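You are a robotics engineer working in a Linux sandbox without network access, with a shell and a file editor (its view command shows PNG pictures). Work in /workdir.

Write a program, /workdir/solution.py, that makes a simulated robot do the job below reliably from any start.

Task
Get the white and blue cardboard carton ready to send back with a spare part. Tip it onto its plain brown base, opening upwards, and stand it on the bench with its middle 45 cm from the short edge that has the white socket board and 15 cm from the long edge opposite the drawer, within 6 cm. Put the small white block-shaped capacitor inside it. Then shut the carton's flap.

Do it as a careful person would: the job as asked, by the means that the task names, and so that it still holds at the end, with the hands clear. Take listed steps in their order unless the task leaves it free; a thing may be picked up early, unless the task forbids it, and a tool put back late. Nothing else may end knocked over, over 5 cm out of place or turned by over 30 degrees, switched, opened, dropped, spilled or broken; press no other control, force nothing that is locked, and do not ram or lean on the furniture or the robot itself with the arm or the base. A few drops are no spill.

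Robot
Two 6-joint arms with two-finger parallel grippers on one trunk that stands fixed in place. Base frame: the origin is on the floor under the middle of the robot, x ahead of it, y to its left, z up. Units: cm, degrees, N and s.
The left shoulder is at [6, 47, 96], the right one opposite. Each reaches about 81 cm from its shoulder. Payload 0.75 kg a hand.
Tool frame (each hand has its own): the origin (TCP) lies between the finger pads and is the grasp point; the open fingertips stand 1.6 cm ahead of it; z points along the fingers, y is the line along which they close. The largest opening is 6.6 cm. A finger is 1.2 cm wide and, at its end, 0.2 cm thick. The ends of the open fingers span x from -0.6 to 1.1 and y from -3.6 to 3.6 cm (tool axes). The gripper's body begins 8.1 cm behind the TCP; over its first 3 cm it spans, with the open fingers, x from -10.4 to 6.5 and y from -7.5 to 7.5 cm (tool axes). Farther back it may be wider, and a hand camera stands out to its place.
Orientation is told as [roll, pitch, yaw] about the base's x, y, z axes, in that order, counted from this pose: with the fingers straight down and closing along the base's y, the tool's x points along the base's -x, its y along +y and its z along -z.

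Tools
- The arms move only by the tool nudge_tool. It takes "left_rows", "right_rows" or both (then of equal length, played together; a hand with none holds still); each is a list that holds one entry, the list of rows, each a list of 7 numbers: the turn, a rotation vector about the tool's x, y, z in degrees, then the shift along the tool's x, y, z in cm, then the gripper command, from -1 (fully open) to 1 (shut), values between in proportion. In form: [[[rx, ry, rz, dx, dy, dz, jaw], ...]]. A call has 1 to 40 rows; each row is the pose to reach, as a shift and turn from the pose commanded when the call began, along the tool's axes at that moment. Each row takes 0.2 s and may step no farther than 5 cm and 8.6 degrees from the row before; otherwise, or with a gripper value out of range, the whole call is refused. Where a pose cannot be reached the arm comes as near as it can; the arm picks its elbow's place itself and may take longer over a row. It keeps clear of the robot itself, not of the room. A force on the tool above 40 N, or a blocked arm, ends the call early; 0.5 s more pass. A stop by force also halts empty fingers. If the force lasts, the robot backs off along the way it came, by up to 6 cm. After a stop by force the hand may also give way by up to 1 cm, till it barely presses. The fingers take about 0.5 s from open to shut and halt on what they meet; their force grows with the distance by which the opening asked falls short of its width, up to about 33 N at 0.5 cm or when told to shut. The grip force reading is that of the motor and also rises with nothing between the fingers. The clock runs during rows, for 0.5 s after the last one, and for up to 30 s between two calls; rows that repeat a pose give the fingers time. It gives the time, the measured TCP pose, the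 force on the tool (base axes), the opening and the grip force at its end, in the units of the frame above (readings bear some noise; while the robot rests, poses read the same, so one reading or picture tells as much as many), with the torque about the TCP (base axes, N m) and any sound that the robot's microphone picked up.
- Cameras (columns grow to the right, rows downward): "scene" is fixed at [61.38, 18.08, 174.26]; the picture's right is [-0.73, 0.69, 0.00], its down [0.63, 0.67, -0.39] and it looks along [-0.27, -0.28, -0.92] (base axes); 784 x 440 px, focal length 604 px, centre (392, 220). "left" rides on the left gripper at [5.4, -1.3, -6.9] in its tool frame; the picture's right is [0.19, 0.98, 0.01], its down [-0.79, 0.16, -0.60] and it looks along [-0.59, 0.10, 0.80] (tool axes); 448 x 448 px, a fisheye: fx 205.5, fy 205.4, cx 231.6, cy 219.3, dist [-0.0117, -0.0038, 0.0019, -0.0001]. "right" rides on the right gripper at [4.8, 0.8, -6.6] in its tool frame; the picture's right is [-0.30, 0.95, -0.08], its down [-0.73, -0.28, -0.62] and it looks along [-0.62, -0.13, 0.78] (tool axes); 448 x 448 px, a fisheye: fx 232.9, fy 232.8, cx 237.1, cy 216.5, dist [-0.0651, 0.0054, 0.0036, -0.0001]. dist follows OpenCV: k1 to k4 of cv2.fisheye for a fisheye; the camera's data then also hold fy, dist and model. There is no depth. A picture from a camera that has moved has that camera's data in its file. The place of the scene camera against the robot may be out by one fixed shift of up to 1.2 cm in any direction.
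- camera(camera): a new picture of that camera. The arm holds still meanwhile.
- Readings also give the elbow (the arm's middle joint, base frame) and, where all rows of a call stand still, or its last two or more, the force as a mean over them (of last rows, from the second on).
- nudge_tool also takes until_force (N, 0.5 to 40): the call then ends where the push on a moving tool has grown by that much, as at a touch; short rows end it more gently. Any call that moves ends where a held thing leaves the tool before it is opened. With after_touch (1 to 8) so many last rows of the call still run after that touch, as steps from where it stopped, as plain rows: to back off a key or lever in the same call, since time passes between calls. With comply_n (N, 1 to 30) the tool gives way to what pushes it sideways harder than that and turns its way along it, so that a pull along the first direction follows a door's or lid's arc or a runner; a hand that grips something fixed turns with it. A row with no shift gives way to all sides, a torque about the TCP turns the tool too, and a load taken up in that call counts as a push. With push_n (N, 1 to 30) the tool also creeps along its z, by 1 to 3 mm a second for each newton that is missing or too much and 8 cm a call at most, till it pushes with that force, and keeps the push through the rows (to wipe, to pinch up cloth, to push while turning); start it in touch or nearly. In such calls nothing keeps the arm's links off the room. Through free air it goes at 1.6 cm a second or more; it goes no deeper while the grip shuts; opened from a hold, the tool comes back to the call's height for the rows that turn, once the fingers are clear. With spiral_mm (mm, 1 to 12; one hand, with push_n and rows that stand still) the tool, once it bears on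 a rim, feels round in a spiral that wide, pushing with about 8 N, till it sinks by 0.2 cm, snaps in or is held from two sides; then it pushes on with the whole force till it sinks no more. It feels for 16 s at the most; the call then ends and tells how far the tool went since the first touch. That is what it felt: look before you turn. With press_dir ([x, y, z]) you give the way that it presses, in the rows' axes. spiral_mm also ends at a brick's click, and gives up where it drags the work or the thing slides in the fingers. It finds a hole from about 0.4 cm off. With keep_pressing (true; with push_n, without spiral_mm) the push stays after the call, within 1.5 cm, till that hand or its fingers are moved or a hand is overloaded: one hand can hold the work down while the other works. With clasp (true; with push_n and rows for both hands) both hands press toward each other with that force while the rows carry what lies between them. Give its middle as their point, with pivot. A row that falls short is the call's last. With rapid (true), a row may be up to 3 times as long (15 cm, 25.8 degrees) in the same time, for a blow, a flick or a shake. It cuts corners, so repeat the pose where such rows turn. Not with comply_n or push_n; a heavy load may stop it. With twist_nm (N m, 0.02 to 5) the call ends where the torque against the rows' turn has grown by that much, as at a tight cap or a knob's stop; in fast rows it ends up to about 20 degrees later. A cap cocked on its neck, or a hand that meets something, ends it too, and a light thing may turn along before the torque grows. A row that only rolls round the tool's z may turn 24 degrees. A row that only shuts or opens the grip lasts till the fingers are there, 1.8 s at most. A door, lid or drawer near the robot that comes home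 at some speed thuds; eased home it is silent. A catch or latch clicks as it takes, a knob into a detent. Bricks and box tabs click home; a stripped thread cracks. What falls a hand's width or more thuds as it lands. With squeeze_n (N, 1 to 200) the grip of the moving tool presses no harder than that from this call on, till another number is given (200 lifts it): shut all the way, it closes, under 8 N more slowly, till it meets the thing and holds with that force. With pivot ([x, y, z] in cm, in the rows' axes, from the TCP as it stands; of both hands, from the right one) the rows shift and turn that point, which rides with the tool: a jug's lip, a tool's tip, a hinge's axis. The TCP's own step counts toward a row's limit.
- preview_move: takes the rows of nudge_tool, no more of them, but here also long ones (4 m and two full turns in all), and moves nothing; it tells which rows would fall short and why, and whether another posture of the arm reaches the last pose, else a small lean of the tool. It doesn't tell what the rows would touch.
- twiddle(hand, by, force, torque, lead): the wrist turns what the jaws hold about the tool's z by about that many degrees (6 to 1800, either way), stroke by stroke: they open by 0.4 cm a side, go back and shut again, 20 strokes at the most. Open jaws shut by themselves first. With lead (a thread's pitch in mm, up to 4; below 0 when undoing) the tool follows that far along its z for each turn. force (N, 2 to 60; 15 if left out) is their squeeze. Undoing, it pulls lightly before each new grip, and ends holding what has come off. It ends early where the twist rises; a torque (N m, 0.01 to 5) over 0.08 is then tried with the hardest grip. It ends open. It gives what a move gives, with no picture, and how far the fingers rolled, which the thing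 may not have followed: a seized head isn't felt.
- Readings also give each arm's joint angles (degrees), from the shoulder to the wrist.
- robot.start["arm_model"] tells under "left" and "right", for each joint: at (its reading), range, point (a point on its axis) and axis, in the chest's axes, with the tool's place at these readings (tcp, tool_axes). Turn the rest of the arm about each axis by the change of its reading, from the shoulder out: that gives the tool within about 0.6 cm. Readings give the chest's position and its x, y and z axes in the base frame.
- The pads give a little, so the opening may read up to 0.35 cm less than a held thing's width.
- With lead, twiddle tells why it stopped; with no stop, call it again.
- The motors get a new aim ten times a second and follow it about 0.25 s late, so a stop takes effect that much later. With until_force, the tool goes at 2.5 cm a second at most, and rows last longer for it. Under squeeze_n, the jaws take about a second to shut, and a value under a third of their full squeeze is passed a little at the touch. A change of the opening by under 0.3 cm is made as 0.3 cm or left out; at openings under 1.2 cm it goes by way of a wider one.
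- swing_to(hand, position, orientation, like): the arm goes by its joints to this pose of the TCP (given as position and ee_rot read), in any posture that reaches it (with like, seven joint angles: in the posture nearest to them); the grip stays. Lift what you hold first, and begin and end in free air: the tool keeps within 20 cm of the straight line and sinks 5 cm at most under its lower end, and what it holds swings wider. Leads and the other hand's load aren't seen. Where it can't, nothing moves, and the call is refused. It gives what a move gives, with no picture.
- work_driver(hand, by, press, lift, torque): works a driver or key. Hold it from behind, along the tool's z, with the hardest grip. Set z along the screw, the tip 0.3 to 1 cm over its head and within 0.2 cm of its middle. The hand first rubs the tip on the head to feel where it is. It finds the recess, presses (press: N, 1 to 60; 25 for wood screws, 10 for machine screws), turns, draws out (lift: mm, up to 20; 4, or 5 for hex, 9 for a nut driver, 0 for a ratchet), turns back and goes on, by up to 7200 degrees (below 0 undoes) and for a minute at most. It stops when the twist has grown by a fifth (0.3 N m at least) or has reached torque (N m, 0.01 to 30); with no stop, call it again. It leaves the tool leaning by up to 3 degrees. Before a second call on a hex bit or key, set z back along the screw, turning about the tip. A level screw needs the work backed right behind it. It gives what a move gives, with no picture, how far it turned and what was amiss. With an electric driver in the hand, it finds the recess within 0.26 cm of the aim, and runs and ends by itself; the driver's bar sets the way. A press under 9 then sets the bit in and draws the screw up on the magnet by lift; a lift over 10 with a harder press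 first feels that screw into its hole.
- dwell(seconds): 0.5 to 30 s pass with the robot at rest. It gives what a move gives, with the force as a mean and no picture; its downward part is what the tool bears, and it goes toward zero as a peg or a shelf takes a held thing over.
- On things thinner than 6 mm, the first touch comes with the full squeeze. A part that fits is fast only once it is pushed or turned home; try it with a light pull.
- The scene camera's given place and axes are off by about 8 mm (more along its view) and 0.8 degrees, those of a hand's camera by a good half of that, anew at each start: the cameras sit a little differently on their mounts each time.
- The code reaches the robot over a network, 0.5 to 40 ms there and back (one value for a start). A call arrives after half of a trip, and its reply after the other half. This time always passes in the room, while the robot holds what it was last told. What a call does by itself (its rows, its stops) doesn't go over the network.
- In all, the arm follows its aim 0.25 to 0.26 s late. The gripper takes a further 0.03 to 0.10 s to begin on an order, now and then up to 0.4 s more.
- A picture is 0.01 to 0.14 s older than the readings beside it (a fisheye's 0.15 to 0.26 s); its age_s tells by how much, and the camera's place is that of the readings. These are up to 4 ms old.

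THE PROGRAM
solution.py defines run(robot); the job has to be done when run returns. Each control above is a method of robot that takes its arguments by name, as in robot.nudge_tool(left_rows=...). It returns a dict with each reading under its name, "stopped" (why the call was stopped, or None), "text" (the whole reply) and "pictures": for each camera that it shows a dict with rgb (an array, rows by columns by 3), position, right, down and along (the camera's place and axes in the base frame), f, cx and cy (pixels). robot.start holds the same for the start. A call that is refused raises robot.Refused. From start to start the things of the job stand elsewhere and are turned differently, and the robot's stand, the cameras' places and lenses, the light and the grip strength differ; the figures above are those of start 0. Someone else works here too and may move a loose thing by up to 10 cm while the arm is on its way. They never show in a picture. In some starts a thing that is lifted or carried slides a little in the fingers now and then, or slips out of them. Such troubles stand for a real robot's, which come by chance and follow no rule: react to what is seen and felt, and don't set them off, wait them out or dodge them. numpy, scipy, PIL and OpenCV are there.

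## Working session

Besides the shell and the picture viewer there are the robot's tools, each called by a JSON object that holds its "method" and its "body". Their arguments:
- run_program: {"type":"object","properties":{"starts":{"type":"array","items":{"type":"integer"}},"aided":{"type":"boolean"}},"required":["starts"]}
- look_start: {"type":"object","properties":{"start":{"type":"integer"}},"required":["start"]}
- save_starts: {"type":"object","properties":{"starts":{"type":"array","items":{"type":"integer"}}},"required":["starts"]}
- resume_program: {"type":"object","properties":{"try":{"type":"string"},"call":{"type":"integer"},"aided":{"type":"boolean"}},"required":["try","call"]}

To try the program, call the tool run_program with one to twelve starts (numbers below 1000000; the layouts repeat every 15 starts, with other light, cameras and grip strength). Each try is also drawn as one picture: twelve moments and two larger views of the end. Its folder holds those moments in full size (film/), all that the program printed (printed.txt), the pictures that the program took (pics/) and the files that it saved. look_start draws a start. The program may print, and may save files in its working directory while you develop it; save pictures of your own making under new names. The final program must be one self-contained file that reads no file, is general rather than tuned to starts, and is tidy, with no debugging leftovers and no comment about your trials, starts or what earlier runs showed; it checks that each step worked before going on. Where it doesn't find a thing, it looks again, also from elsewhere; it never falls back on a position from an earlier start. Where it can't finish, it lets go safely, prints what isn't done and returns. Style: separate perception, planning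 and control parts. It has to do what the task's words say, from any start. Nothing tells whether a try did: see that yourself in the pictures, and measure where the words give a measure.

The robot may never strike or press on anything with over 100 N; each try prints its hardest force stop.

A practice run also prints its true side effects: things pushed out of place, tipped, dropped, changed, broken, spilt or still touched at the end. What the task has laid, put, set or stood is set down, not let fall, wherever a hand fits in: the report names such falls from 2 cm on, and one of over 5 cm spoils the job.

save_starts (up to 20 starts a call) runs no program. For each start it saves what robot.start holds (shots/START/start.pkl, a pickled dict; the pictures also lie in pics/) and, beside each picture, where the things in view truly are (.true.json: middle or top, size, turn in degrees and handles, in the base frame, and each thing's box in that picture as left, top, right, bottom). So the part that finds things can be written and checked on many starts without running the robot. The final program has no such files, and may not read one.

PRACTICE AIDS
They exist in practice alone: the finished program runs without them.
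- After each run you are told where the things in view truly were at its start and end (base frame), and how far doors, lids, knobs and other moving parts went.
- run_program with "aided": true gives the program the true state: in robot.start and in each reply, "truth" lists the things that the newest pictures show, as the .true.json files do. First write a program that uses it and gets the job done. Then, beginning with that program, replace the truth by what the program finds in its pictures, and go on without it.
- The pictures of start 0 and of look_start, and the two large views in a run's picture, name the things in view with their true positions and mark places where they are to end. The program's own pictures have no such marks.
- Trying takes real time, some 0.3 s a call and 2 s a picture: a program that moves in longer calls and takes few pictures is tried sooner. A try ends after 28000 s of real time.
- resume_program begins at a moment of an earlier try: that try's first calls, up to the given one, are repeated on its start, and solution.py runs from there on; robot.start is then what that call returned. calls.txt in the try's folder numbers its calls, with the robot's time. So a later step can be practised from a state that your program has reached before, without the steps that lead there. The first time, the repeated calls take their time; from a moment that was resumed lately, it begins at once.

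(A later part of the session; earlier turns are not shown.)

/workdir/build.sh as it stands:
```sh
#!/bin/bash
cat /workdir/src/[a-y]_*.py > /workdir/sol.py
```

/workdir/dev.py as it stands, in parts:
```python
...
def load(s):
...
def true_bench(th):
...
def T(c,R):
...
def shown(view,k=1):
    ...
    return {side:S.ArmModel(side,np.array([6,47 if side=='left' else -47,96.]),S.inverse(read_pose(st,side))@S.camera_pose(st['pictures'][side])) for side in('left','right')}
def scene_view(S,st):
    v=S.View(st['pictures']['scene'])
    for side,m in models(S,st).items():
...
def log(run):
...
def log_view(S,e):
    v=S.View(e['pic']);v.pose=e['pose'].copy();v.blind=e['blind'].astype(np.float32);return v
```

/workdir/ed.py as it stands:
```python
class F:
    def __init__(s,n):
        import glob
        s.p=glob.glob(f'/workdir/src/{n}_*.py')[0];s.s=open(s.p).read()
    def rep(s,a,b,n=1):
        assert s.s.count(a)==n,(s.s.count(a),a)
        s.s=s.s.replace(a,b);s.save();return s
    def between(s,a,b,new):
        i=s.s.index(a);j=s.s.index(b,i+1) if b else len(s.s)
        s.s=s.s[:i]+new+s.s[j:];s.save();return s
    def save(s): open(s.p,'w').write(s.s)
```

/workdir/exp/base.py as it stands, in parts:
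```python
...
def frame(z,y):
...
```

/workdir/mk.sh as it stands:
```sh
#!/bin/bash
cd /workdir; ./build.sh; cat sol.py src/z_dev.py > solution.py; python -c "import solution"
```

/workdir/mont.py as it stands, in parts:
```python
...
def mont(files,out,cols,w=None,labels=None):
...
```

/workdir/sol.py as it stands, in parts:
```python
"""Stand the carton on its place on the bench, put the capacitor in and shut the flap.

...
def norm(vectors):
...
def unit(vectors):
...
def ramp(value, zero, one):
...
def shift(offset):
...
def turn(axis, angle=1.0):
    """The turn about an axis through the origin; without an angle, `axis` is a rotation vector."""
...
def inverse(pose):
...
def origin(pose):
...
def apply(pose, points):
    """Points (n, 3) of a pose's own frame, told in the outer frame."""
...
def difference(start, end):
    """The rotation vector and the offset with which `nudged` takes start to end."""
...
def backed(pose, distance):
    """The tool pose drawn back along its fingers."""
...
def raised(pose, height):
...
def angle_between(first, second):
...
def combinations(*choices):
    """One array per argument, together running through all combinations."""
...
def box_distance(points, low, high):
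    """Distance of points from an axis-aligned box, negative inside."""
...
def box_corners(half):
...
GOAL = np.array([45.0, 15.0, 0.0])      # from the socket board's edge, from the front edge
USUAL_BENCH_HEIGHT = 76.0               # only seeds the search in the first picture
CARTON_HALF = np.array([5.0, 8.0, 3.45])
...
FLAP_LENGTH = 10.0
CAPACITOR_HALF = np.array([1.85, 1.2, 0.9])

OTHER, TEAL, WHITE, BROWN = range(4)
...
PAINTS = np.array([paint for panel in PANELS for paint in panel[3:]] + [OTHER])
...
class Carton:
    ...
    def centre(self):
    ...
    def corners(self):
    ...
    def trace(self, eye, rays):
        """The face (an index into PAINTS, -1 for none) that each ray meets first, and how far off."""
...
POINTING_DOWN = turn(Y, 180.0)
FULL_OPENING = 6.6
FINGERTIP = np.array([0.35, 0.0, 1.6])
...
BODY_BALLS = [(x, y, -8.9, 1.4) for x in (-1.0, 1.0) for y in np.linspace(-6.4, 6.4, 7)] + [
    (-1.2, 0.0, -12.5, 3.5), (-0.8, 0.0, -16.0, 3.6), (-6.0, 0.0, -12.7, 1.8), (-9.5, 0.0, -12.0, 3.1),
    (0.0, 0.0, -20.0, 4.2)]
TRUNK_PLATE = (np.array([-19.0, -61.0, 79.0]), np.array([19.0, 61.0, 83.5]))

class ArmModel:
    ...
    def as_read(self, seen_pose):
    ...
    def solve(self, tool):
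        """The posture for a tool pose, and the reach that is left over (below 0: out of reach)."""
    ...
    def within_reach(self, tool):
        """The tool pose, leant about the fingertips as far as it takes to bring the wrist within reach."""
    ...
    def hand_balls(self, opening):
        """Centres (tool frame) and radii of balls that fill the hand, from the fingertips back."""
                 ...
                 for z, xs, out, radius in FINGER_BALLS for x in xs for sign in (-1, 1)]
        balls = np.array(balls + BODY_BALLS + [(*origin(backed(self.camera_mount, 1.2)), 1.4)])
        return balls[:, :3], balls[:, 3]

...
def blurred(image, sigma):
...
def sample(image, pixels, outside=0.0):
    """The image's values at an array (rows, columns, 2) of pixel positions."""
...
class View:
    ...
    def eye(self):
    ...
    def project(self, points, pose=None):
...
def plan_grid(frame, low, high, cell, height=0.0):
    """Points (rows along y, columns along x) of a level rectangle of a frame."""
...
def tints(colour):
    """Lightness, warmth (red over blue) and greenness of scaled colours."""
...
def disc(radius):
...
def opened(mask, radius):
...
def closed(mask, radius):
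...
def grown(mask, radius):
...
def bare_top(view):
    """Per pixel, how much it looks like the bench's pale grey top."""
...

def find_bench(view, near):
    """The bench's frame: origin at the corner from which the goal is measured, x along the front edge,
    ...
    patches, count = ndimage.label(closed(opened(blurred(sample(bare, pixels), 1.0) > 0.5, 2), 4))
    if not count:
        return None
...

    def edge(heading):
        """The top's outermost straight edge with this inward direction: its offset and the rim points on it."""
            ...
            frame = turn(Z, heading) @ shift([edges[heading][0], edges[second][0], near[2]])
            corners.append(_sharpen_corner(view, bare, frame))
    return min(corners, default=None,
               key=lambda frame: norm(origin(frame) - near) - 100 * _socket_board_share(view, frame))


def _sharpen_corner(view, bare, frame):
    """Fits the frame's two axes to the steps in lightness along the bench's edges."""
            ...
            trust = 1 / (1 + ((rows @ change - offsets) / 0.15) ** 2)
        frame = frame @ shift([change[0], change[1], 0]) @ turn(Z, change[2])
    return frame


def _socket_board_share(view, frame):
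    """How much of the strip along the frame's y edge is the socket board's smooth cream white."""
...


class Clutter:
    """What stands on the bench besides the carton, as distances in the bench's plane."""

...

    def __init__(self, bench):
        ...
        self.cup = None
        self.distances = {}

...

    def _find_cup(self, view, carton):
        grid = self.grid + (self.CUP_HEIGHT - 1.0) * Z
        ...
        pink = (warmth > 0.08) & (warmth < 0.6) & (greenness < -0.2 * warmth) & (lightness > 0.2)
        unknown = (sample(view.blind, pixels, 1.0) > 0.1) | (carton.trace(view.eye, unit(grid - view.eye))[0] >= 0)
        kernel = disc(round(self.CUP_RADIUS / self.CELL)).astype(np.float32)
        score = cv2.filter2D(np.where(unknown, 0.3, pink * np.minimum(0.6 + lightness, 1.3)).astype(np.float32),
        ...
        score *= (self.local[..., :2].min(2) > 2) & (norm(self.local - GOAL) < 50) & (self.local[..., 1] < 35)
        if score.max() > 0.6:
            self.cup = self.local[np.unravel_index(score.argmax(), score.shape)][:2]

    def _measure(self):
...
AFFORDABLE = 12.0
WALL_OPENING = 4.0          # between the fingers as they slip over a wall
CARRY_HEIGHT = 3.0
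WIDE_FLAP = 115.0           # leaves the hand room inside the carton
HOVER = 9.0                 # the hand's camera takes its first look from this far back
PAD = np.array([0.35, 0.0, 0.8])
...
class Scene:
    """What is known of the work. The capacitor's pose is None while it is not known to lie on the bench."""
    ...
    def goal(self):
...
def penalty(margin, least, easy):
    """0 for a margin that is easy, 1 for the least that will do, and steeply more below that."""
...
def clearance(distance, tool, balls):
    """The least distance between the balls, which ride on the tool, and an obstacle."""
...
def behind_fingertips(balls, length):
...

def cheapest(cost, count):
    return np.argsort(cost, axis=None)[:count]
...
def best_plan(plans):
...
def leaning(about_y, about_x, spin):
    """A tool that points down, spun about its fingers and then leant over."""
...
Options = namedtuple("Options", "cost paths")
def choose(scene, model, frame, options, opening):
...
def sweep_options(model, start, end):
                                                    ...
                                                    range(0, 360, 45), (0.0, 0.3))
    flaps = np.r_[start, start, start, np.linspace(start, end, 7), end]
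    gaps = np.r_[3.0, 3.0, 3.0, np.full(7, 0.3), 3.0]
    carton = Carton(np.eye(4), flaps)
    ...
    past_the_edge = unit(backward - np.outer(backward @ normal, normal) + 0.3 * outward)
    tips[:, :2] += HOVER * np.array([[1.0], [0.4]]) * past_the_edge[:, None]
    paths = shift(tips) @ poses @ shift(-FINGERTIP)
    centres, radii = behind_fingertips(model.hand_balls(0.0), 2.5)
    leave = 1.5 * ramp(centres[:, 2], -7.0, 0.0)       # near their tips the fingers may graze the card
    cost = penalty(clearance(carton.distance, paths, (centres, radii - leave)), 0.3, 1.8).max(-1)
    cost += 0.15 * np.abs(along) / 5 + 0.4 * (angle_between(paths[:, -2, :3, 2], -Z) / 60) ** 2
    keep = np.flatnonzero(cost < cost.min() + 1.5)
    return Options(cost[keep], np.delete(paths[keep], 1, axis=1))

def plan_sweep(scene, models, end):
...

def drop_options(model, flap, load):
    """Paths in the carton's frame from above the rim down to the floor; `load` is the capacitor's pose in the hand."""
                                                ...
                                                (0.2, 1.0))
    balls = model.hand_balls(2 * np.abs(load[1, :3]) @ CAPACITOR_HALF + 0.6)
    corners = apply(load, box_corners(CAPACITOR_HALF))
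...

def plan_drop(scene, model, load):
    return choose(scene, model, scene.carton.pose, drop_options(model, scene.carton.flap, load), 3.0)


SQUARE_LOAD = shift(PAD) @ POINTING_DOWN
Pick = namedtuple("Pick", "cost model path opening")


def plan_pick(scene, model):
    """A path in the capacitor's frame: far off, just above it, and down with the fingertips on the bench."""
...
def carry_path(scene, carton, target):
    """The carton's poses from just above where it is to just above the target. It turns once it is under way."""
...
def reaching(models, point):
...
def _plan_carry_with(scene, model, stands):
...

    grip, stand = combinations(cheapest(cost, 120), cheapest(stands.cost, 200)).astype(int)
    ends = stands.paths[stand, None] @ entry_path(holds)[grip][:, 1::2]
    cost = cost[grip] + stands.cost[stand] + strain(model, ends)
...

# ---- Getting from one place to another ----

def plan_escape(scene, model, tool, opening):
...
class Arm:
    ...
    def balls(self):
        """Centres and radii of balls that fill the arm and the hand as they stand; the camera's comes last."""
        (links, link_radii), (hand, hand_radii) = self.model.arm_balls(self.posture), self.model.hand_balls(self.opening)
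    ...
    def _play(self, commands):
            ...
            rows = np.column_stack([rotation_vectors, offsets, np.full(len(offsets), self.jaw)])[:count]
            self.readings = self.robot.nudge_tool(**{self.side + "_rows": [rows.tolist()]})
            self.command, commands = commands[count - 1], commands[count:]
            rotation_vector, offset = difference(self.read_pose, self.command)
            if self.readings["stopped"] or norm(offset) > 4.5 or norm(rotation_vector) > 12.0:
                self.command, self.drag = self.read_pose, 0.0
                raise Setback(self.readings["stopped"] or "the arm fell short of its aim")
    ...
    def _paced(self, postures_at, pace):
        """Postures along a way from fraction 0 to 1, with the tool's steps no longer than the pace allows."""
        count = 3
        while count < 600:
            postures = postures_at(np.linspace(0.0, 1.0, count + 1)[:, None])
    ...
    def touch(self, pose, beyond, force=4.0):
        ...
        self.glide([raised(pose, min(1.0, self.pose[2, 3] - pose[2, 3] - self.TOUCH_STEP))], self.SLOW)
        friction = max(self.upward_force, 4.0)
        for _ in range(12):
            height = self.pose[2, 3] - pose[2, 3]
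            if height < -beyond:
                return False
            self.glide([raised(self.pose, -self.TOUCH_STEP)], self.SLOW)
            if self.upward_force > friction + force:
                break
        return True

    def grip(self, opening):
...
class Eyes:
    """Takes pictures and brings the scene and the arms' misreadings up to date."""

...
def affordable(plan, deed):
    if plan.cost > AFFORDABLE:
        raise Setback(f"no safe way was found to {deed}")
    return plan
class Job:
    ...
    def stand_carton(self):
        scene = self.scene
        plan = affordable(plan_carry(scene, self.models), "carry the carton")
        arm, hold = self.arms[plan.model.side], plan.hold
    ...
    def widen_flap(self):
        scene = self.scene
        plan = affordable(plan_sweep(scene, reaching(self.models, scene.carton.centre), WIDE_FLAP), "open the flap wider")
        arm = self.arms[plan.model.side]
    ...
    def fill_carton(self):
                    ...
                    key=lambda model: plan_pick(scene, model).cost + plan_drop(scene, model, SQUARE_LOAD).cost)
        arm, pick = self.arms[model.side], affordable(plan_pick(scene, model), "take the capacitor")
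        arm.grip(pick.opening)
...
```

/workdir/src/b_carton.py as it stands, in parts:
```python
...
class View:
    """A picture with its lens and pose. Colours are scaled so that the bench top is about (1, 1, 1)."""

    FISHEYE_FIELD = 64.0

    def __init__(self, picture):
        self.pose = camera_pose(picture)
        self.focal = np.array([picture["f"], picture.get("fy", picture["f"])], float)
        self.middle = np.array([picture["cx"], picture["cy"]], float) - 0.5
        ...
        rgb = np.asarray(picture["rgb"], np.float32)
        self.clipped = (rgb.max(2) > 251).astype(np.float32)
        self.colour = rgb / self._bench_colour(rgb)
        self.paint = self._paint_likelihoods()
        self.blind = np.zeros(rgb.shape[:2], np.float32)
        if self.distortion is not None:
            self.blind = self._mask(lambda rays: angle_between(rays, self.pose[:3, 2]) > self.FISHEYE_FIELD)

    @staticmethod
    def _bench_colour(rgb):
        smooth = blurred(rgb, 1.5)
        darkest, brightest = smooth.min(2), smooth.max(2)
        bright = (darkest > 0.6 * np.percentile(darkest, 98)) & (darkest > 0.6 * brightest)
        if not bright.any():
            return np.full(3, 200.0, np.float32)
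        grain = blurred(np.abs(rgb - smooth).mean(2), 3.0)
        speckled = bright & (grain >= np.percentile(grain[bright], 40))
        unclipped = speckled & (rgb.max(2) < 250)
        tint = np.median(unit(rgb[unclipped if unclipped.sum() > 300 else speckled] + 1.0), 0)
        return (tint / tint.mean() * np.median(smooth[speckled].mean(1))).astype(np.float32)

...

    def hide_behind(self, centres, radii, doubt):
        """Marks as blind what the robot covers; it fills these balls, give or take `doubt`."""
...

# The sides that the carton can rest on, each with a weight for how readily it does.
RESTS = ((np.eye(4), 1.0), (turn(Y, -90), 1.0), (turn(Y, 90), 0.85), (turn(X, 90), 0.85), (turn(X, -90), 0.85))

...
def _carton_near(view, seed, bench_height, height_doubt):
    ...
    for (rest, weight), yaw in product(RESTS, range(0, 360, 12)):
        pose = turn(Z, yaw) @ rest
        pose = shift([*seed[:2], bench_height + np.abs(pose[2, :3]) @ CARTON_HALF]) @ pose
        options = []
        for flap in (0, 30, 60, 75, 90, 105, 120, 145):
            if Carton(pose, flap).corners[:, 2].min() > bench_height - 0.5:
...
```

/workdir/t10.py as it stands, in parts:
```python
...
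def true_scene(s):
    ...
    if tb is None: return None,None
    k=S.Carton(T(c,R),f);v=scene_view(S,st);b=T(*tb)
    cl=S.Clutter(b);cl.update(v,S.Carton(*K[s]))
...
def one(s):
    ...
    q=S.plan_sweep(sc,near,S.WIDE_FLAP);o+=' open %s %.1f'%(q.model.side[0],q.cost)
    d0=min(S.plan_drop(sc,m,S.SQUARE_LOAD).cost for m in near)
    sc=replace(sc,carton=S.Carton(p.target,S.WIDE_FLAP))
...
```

View /workdir/v/a.png

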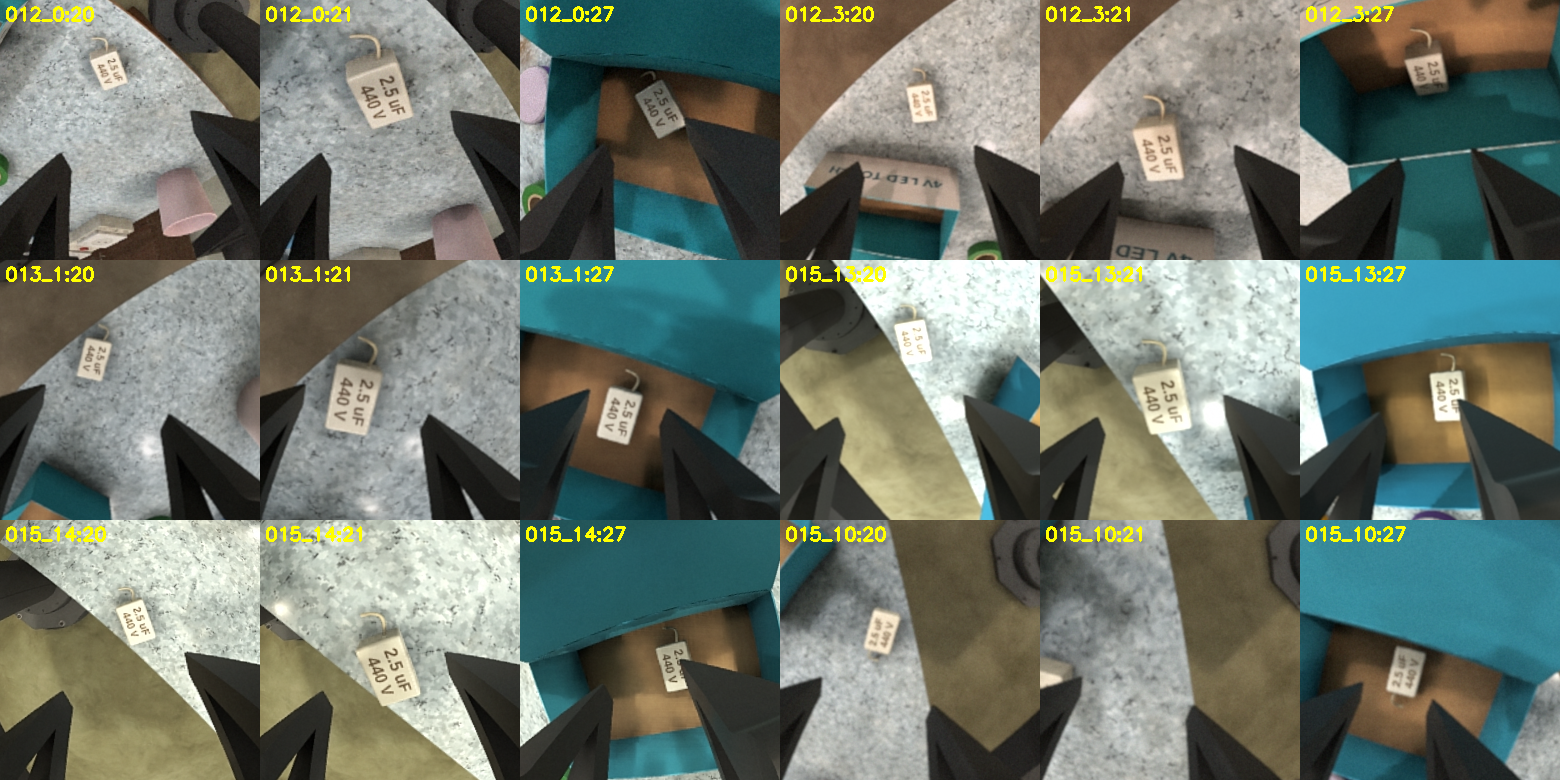

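View /workdir/v/b.png

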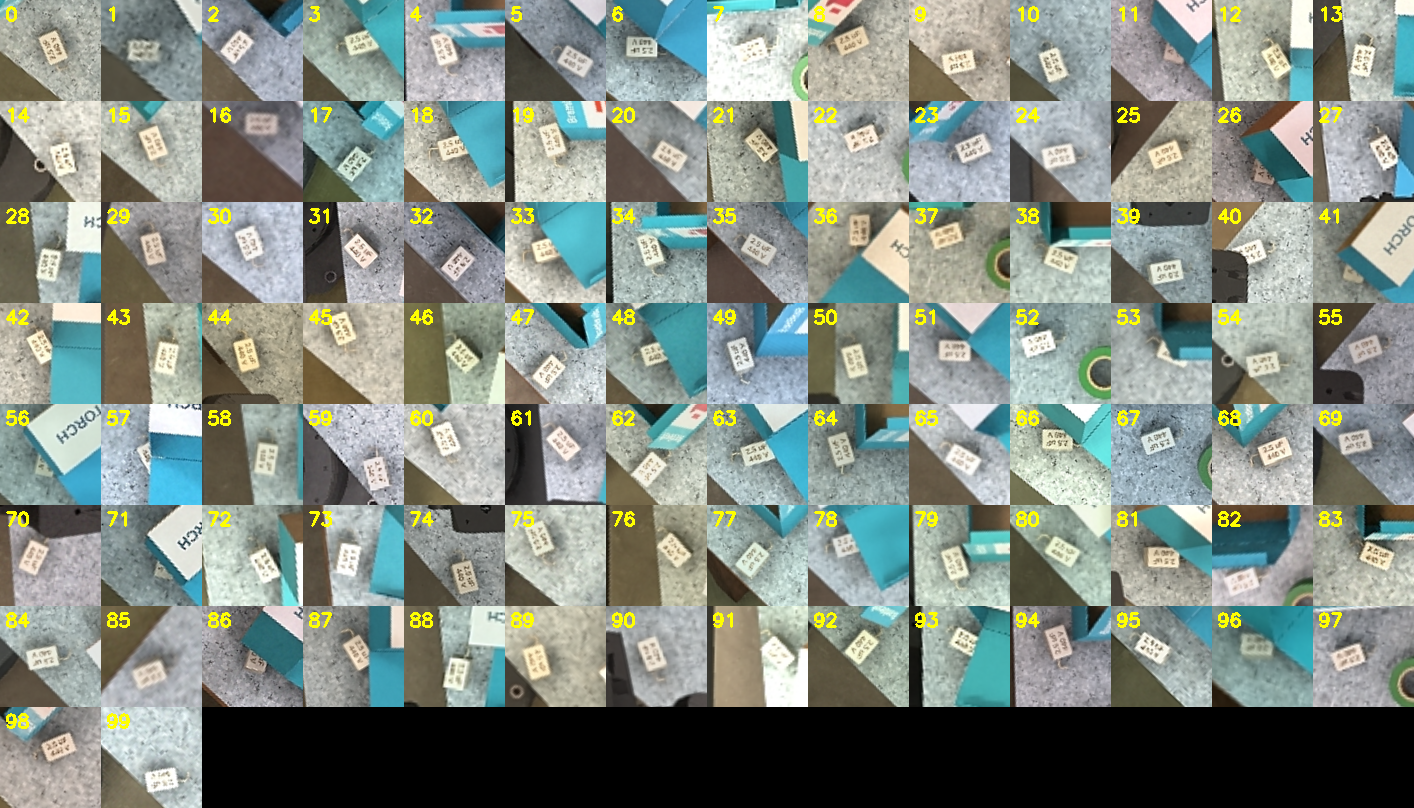

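```bash
cd /workdir && cat > t12.py <<'E'
from dev import *
import sol as S
from mont import mont
ims=[]
for run in ('012_0','013_1','015_14'):
    e=log(run)[21];v=log_view(S,e)
    g=S.plan_grid(e['scene'][3],(-3.5,-3),(3.5,3),.02,.9)
    im=S.sample(np.ascontiguousarray(e['pic']['rgb'][...,::-1]),v.project(g))[::-1].copy()
    im[::25,::25]=(0,0,255);ims.append(im)
im=np.zeros((301,351,3),np.uint8)
cv2.putText(im,'2.5 uF',(20,100),cv2.FONT_HERSHEY_SIMPLEX,2,(255,255,255),7);cv2.putText(im,'440 V',(20,200),cv2.FONT_HERSHEY_SIMPLEX,2,(255,255,255),7);ims.append(im)
mont(ims,'v/a.png',4)
E
python t12.py
```

```text
(no output)
```

View /workdir/v/a.png

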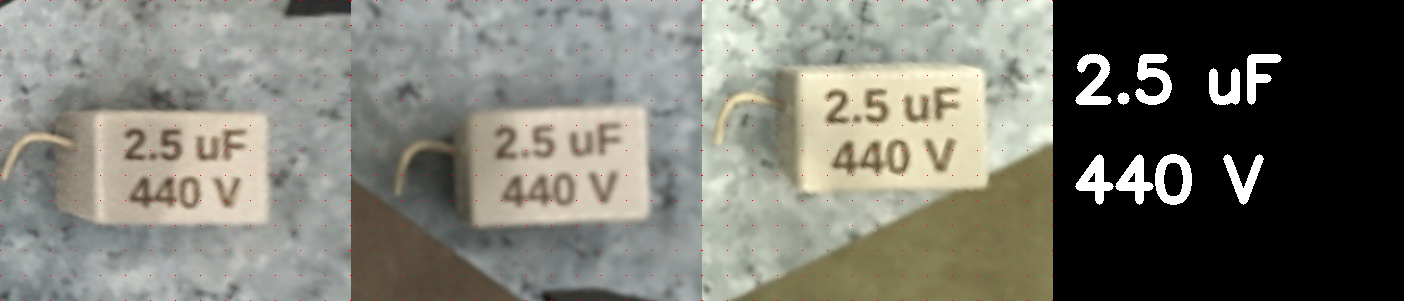

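```bash
cd /workdir && sed -i 's/CAPACITOR_HALF = np.array(\[1.85, 1.2, 0.9\])/CAPACITOR_HALF = np.array([1.82, 1.18, 0.9])/' src/a_model.py && cat > src/d_capacitor.py <<'E'


# ======================================================================================
# Perception: the capacitor
# ======================================================================================

INK_CELL, INK_REACH = 0.04, 60


def _label_ink():
    """The print on the capacitor's top as an image, with rows along its y and columns along its x."""
    ink = np.zeros((2 * INK_REACH + 1,) * 2, np.float32)
    for word, left, right, middle in (("2.5", -1.3, -0.06, 0.5), ("uF", 0.21, 1.3, 0.5),
                                      ("440", -1.18, 0.35, -0.5), ("V", 0.6, 1.18, -0.5)):
        sheet = cv2.putText(np.zeros((100, 200), np.uint8), word, (20, 70), cv2.FONT_HERSHEY_SIMPLEX, 2, 1, 9)
        x, y, width, height = cv2.boundingRect(sheet)
        x0, x1, y0, y1 = (round(at / INK_CELL) + INK_REACH for at in (left, right, middle - 0.31, middle + 0.31))
        ink[y0:y1 + 1, x0:x1 + 1] = cv2.resize(sheet[y:y + height, x:x + width][::-1].astype(np.float32),
                                               (x1 + 1 - x0, y1 + 1 - y0), interpolation=cv2.INTER_AREA)
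    return ink


LABEL_INK = _label_ink()
Sighting = namedtuple("Sighting", "score pose legible")


def cream_likelihood(colour, cell):
    """Per cell of a plan, how much it looks like the capacitor's warm white, print included."""
    lightness, warmth, _ = tints(colour)
    on_top = (lightness > 0.6) & (np.abs(warmth) < 0.2)
    warmth = blurred(warmth, 1.0) - (np.median(warmth[on_top]) if on_top.any() else 0.0)
    unprinted = tints(cv2.morphologyEx(colour, cv2.MORPH_CLOSE, disc(max(round(0.25 / cell), 1))))
    return (ramp(warmth, 0.025, 0.07) * ramp(unprinted[0], 0.4, 0.6) * ramp(unprinted[1], 0.36, 0.27)
            * ramp(np.abs(unprinted[2]), 0.09, 0.05)).astype(np.float32)


def match_capacitor(view, grid, allowed, yaws, rest=np.eye(4)):
    """The best sighting of a capacitor whose top lies in the level grid, at a cell that is allowed.
    Its score has a part for the outline and a part for the print, each up to 1."""
    def mean_over(image, weights):
        return cv2.filter2D(image, -1, (weights / np.abs(weights).sum()).astype(np.float32))

    across, down = grid[0, 1] - grid[0, 0], grid[1, 0] - grid[0, 0]
    cell, half = norm(across), np.abs(rest[:3, :3]) @ CAPACITOR_HALF
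    steps = np.arange(-round(3.8 / cell), round(3.8 / cell) + 1)
    around = steps[None, :, None] * across + steps[:, None, None] * down
    to_eye = view.eye - grid.mean((0, 1))
    foot = to_eye * 2 * half[2] / (to_eye[2] + 2 * half[2])      # where its underside shows in the grid
    blur = max(0.7 * norm(to_eye) / view.focal[0], 0.8 * cell)
    colour = sample(view.colour, view.project(grid))
    cream, lightness = cream_likelihood(colour, cell), blurred(colour[..., 2], 0.6)
    label = blurred(LABEL_INK, blur / INK_CELL)
    best = Sighting(-np.inf, None, False)
    for yaw in yaws:
        local, slant = ((points @ turn(Z, yaw)[:3, :2]) for points in (around, foot))
        outside = np.min([box_distance(local - part * slant, -half[:2], half[:2]) for part in (0, 0.5, 1)], 0)
        outline = mean_over(cream, 1.0 * (outside < 0)) - 1.5 * mean_over(cream, 1.0 * ((outside > blur) & (outside < 1.0)))
        printed = np.zeros_like(outline)
        if rest[2, 2] > 0.5:
            top = box_distance(local, -half[:2], half[:2]) < -0.1
            ink = sample(label, local / INK_CELL + INK_REACH)
            ink = (ink - ink[top].mean()) * top
            variance = mean_over(lightness ** 2, 1.0 * top) - mean_over(lightness, 1.0 * top) ** 2
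            printed = -mean_over(lightness, ink) * np.abs(ink[top]).mean() / ink[top].std()
            printed /= np.sqrt(np.maximum(variance, 0) + 0.02 ** 2)
        score = np.where(allowed, outline + ramp(printed, 0.3, 0.85), -1.0)
        at = np.unravel_index(score.argmax(), score.shape)
        if score[at] > best.score:
            best = Sighting(score[at], shift(grid[at] - half[2] * Z) @ turn(Z, yaw) @ rest, printed[at] > 0.6)
    return best
E
./build.sh; cat > t13.py <<'E'
import os;os.environ['OMP_NUM_THREADS']=os.environ['OPENBLAS_NUM_THREADS']='1'
from dev import *
import sol as S,time
from multiprocessing import Pool
np.set_printoptions(precision=2,suppress=True,linewidth=200)
K=pickle.load(open('v/cartons.pkl','rb'))
def one(s):
    st,th=load(s);tb=true_bench(th)
    if tb is None: return
    v=scene_view(S,st);k=S.Carton(*K[s]);b=T(*tb);c=th['fan capacitor'];p=np.array(c['centre'])
    g=S.plan_grid(b,(-4,-4),(64,36),.2,1.8);l=S.plan_grid(np.eye(4),(-4,-4),(64,36),.2)
    hid=(S.sample(v.blind,v.project(g),1.)>.1)|(k.trace(v.eye,S.unit(g-v.eye))[0]>=0)
    ok=~S.grown(hid,4)&(l[...,:2].min(2)>0)&(l[...,0]<60)&(l[...,1]<32)
    near=S.norm(g-p)<4.5;t=time.time()
    if not (ok&near).any(): return
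    a=S.match_capacitor(v,g,ok&near,range(0,360,15));t=time.time()-t;d=S.match_capacitor(v,g,ok&~near,range(0,360,15))
    return s,a.score,(np.degrees(np.arctan2(a.pose[1,0],a.pose[0,0]))-c['yaw']+180)%360-180,d.score,*(S.inverse(b)@d.pose)[:2,3],hid[S.norm(g-p)<2.5].mean(),t
if __name__=='__main__':
    A=np.array([r for r in Pool(2).map(one,range(100)) if r]);A=A[A[:,6]<.2]
    print(len(A),np.percentile(A[:,1],[0,5,25,50,100]),np.percentile(A[:,3],[50,90,100]),np.percentile(abs(A[:,2]),[50,90,100]))
    print(A[np.argsort(A[:,1]-A[:,3])[:8]])
E
python t13.py
```

```text
83 [0.43 0.91 1.33 1.48 1.91] [0.66 0.84 0.96] [  4.   7. 170.]
[[  11.      0.43   88.      0.75   54.     31.6     0.16    0.36]
 [  40.      0.62 -170.      0.79   53.2    28.6     0.11    0.35]
 [  91.      0.51    2.      0.67   35.     29.4     0.      0.35]
 [  47.      0.87   -4.      0.7    59.     28.8     0.04    0.35]
 [  93.      0.98   -1.      0.75   51.4    29.4     0.13    0.35]
 [   9.      1.09    4.      0.81   54.2    29.8     0.      0.34]
 [   7.      1.02   -5.      0.73   35.2    23.2     0.      0.35]
 [  13.      1.16   -5.      0.84   53.     28.8     0.07    0.33]]
```

```bash
cd /workdir && cat > t12.py <<'E'
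from t10 import *
from mont import mont
ims=[];ss=(7,91,19,14,8,67,70,87)
for s in ss:
    sc,ms=true_scene(s);cl=sc.clutter;st,th=load(s);v=scene_view(S,st)
    im=S.sample(shown(v),v.project(cl.grid))
    for n,col in (('small',(0,255,255)),('large',(0,0,255)),('unseen',(255,0,0))): im[(cl.distances[n]>0)&(cl.distances[n]<.45)]=col
    if cl.cup is not None: cv2.circle(im,tuple(((cl.cup-cl.LOW)/.4).astype(int).tolist()),11,(0,255,0))
    b=cv2.cvtColor((S.sample(S.bare_top(v),v.project(cl.grid))*255).astype(np.uint8),cv2.COLOR_GRAY2BGR)
    ims.append(np.vstack([im[20:195,20:280][::-1],b[20:195,20:280][::-1]]))
mont(ims,'v/a.png',4,350,ss)
E
python t12.py
```

```text
(no output)
```

View /workdir/v/a.png

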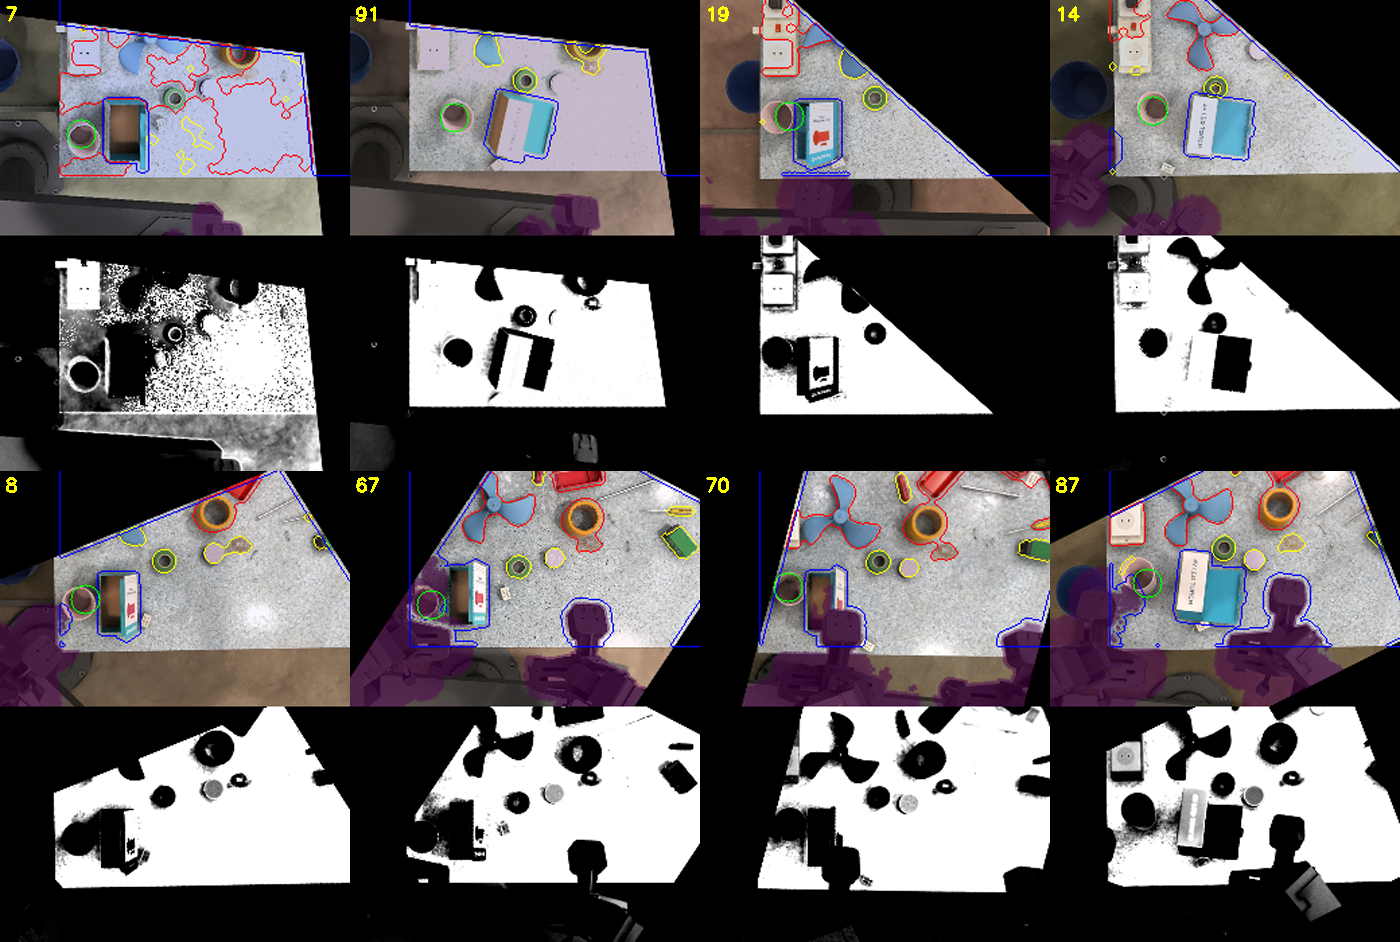

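```bash
cd /workdir && python - <<'E'
from ed import F
F('a').rep('''        balls = np.array(balls + BODY_BALLS + [(*origin(backed(self.camera_mount, 1.2)), 1.4)])
''','''        camera = origin(backed(self.camera_mount, 1.2))
        bracket = [(*(camera + part * (BRACKET_FOOT - camera)), 1.3) for part in (0.66, 0.33)]
        balls = np.array(balls + BODY_BALLS + bracket + [(*camera, 1.5)])
''').rep('''TRUNK_PLATE =''','''BRACKET_FOOT = np.array([1.0, 0.0, -9.5])
TRUNK_PLATE =''')
F('b').rep('''    """A picture with its lens and pose. Colours are scaled so that the bench top is about (1, 1, 1)."""
''','''    """A picture with its lens and pose. Colours are scaled so that the bench top is about (1, 1, 1);
    `focus` is a point on it, if one is known."""
''').rep('''    def __init__(self, picture):
        self.pose = camera_pose(picture)
''','''    def __init__(self, picture, focus=None, pose=None):
        self.pose = camera_pose(picture) if pose is None else pose
''').between('''        self.clipped =''','''        if not bright.any()''','''        self.blind = np.zeros(rgb.shape[:2], np.float32)
        if self.distortion is not None:
            self.hide(lambda rays: angle_between(rays, self.pose[:3, 2]) > self.FISHEYE_FIELD)
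        nearby = True if focus is None else norm(self.on_level(self.pixel_grid(1), focus[2]) - focus) < 25
        self.clipped = (rgb.max(2) > 251).astype(np.float32)
        self.colour = rgb / self._bench_colour(rgb, nearby)
        self.paint = self._paint_likelihoods()

    @staticmethod
    def _bench_colour(rgb, nearby):
        smooth = blurred(rgb, 1.5)
        darkest, brightest = smooth.min(2), smooth.max(2)
        bright = (darkest > 0.6 * np.percentile(darkest, 98)) & (darkest > 0.6 * brightest)
        if (bright & nearby).sum() > 1000:
            bright &= nearby
''').rep('''    def hide_behind(self''','''    def hide(self, test):
        self.blind = np.maximum(self.blind, self._mask(test))

    def hide_behind(self''').rep('''(turn(Y, -90), 1.0), (turn(Y, 90), 0.85), (turn(X, 90), 0.85), (turn(X, -90), 0.85))''','''(turn(Y, -90), 1.0), (turn(Y, -78), 1.0),
         (turn(Y, 90), 0.85), (turn(X, 90), 0.85), (turn(X, -90), 0.85))''').rep("# The sides that the carton can rest on, each","# The ways in which the carton can rest (the third with its flap on something), each").rep("something), each with a weight for how readily it does.","something),\n# each with a weight for how readily it does.")
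F('c').between('''def find_bench''','''    if not count:''','''def find_bench(views, near):
    """The bench's frame: origin at the corner from which the goal is measured, x along the front edge,
    y along the socket board's edge. `near` is a point on its top. Later views fill the gaps in earlier
    ones. None if no corner is in sight."""
    cell = 0.5
    grid = plan_grid(shift(near), (-60, -60), (60, 60), cell)
    bare, in_sight = np.zeros(grid.shape[:2], np.float32), np.zeros(grid.shape[:2], bool)
    for view in views:
        pixels = view.project(grid)
        fresh = ~in_sight & (sample(view.blind, pixels, 1.0) < 0.1) & steeply_seen(view, grid)
        bare[fresh] = sample(bare_top(view), pixels)[fresh]
        in_sight |= fresh
    in_sight = ~grown(~in_sight, 3) & (norm(grid - near) < 58)
    patches, count = ndimage.label(closed(opened(blurred(bare, 1.0) > 0.5, 2), 4))
''').rep('''def find_bench''','''def steeply_seen(view, points):
    return unit(view.eye - points)[..., 2] > 0.5


def find_bench''').rep("_sharpen_corner(view, bare, frame))","_sharpen_corner(views, frame))").rep("100 * _socket_board_share(view, frame))","200 * socket_board_share(views, frame))").between('''def _sharpen_corner''','''        frame = frame @ shift([change''','''def _sharpen_corner(views, frame):
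    """Fits the frame's two axes to the steps in lightness along the bench's edges."""
    for window in (1.5, 0.8):
        rows, offsets, weights = [], [], []
        for view, axis in product(views, (0, 1)):
            along, across = np.arange(1.0, 60.0, 0.5), np.arange(-window - 1, window + 1.01, 0.1)
            points = origin(frame) + along[:, None, None] * frame[:3, axis] + across[:, None] * frame[:3, 1 - axis]
            pixels = view.project(points)
            top = sample(bare_top(view), pixels)
            step = np.gradient(blurred(tints(sample(view.colour, pixels))[0] + top, 1.5), axis=1)[:, 10:-10]
            good = (top[:, -8:].mean(1) - top[:, :8].mean(1) > 0.6) & (sample(view.blind, pixels, 1.0).max(1) < 0.1)
            rows += [(axis, 1 - axis, (1 - 2 * axis) * np.radians(length)) for length in along[good]]
            offsets += list(across[10:-10][step.argmax(1)][good])
            weights += [view.coarseness ** -4] * good.sum()
        if len(rows) < 20:
            break
        rows, offsets, trust = np.array(rows), np.array(offsets), np.array(weights)
        for _ in range(5):
            change = np.linalg.solve((rows.T * trust) @ rows + 0.01 * np.eye(3), (rows.T * trust) @ offsets)
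            trust = weights / (1 + ((rows @ change - offsets) / 0.15) ** 2)
''').between('''def _socket_board_share''','''class Clutter''','''def socket_board_share(views, frame):
    """How much of the strip along the frame's y edge shows the socket board's smooth cream white."""
    strip = plan_grid(frame, (3, 15), (9, 65), 0.5, 3.0)
    board = False
    for view in views:
        lightness, warmth, greenness = tints(sample(view.colour, view.project(strip)))
        board |= opened((lightness > 0.8) & (warmth > 0.06) & (warmth < 0.3) & (greenness > -0.04), 3)
    return board.mean()


''').between('''        self.distances = {}''','''    def _find_cup''','''        self.cup_score = 0.0
        self.distances = {}
        self._measure()

    def update(self, view, carton):
        pixels = view.project(self.grid)
        seen = self.on_top & ~grown(hidden(view, carton, self.grid), 2) & steeply_seen(view, self.grid)
        lightness, warmth, greenness = tints(blurred(sample(view.colour, pixels), 1.0))
        glare = blurred(sample(view.clipped, pixels), 1.5) > 0.5
        coloured = np.hypot(warmth, 1.6 * greenness) > np.where(glare | (lightness < 0.8), 0.22, 0.11)
        stained = (warmth > 0) & (warmth < 0.4) & (np.abs(greenness) < 0.045)     # or the capacitor
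        taken = opened(closed(seen & coloured & ~stained, 3), 1)
        seen &= taken | ~glare
        self.taken[seen] = taken[seen]
        self.unseen &= ~seen
        self._find_cup(view, carton)
        self._measure()

''').rep('''        unknown = (sample(view.blind, pixels, 1.0) > 0.1) | (carton.trace(view.eye, unit(grid - view.eye))[0] >= 0)
''','''        unknown = hidden(view, carton, grid)
''').rep('''        if score.max() > 0.6:
            self.cup =''','''        if score.max() > max(0.6, 0.9 * self.cup_score) and (view.distortion is None or self.cup is None):
            self.cup_score = score.max() / view.coarseness
            self.cup =''').rep('''def steeply_seen''','''def hidden(view, carton, points):
    """Whether points lie outside the picture or behind the robot or the carton."""
    return (sample(view.blind, view.project(points), 1.0) > 0.1) | (carton.trace(view.eye, unit(points - view.eye))[0] >= 0)


def steeply_seen''')
F('c').rep('''        if score.max() > max(0.6, 0.9 * self.cup_score) and (view.distortion is None or self.cup is None):
            self.cup_score = score.max() / view.coarseness
''','''        if score.max() > 0.6 and (view.distortion is None or self.cup is None):
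''').rep('''        self.cup_score = 0.0
''','')
F('d').between('''    return best
''',None,'''    return best


CAPACITOR_RESTS = (np.eye(4), turn(X, 180), turn(X, 90), turn(Y, 90))
CERTAIN_SCORE = 1.05


def find_capacitor(view, bench, carton, frame, low, high):
    """The best sighting of the capacitor on the bench, within a rectangle of a frame that lies on it."""
    sightings = []
    for rest in CAPACITOR_RESTS:
        grid = plan_grid(frame, low, high, 0.2 if view.distortion is None else 0.14, 2 * np.abs(rest[2, :3]) @ CAPACITOR_HALF)
        allowed = ~grown(hidden(view, carton, grid), 4) & (apply(inverse(bench), grid)[..., :2].min(2) > -1.0)
        sightings.append(match_capacitor(view, grid, allowed, range(0, 360 if rest[2, 2] > 0.5 else 180, 12), rest))
        if sightings[-1].legible and sightings[-1].score > CERTAIN_SCORE:
            break
    return max(sightings, key=lambda sighting: sighting.score)


def gauge_capacitor(view, sighting):
    """Refines a close sighting. How large the capacitor looks tells how far along the line of sight it is."""
    top = origin(sighting.pose) + np.abs(sighting.pose[2, :3]) @ CAPACITOR_HALF * Z
    rest = shift(-origin(sighting.pose)) @ sighting.pose
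    options = []
    for rise in np.arange(-2.1, 2.2, 0.3):
        grid = plan_grid(shift(view.on_level(view.project(top), top[2] + rise)), (-4.5, -4.5), (4.5, 4.5), 0.1)
        option = match_capacitor(view, grid, norm(grid - grid.mean((0, 1))) < 0.7, (-6, -3, 0, 3, 6), rest)
        options.append((option.score - 0.01 * rise ** 2, option))
    return max(options, key=lambda option: option[0])[1]


def pale_area_inside(view, carton):
    """How many square cm of the carton's brown floor are seen covered by something pale."""
    cell = 0.15
    floor = plan_grid(carton.pose, 0.45 - CARTON_HALF, CARTON_HALF - 0.45, cell, 0.2 - CARTON_HALF[2])
    pixels = view.project(floor)
    in_sight = (PAINTS[carton.trace(view.eye, unit(floor - view.eye))[0]] == BROWN) & (sample(view.blind, pixels, 1.0) < 0.1)
    in_sight = ~grown(~in_sight, 4)
    if not in_sight.any():
        return 0.0
    colour = blurred(sample(view.colour, pixels), 1.0)
    blue = colour[..., 2]
    pale = (colour.min(2) > 0.62 * colour.max(2)) & (blue > 1.6 * np.percentile(blue[in_sight], 40))
    return opened(closed(pale & in_sight, 2), 3).sum() * cell ** 2
''').rep('''        printed = np.zeros_like(outline)
        if rest[2, 2] > 0.5:
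            top = box_distance(local, -half[:2], half[:2]) < -0.1
            ink = sample(label, local / INK_CELL + INK_REACH)
            ink = (ink - ink[top].mean()) * top
            variance = mean_over(lightness ** 2, 1.0 * top) - mean_over(lightness, 1.0 * top) ** 2
            printed = -mean_over(lightness, ink) * np.abs(ink[top]).mean() / ink[top].std()
            printed /= np.sqrt(np.maximum(variance, 0) + 0.02 ** 2)
        score = np.where(allowed, outline + ramp(printed, 0.3, 0.85), -1.0)
''','''        top = box_distance(local, -CAPACITOR_HALF, CAPACITOR_HALF) < -0.15
        mean = mean_over(lightness, 1.0 * top)
        spread = np.sqrt(np.maximum(mean_over(lightness ** 2, 1.0 * top) - mean ** 2, 0))
        if printed:
            ink = sample(label, local[..., :2] / INK_CELL + INK_REACH)
            ink = (ink - ink[top].mean()) * top
            likeness = -mean_over(lightness, ink) * np.abs(ink[top]).mean() / ink[top].std() / np.hypot(spread, 0.02)
            face = ramp(likeness, 0.3, 0.95) * 1.2
        else:
            face = 0.5 * ramp(spread / (mean + 0.01), 0.07, 0.03) * ramp(mean, 0.8, 0.95)
        score = np.where(allowed, outline + face, -1.0)
''').rep('''        local, slant = ((points @ turn(Z, yaw)[:3, :2]) for points in (around, foot))
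        outside = np.min([box_distance(local - part * slant, -half[:2], half[:2]) for part in (0, 0.5, 1)], 0)
''','''        pose = turn(Z, yaw) @ rest
        local, slant = around @ pose[:3, :3], foot @ pose[:3, :3]
        outside = np.min([box_distance(local - part * slant, -CAPACITOR_HALF, CAPACITOR_HALF) for part in (0, 0.5, 1)], 0)
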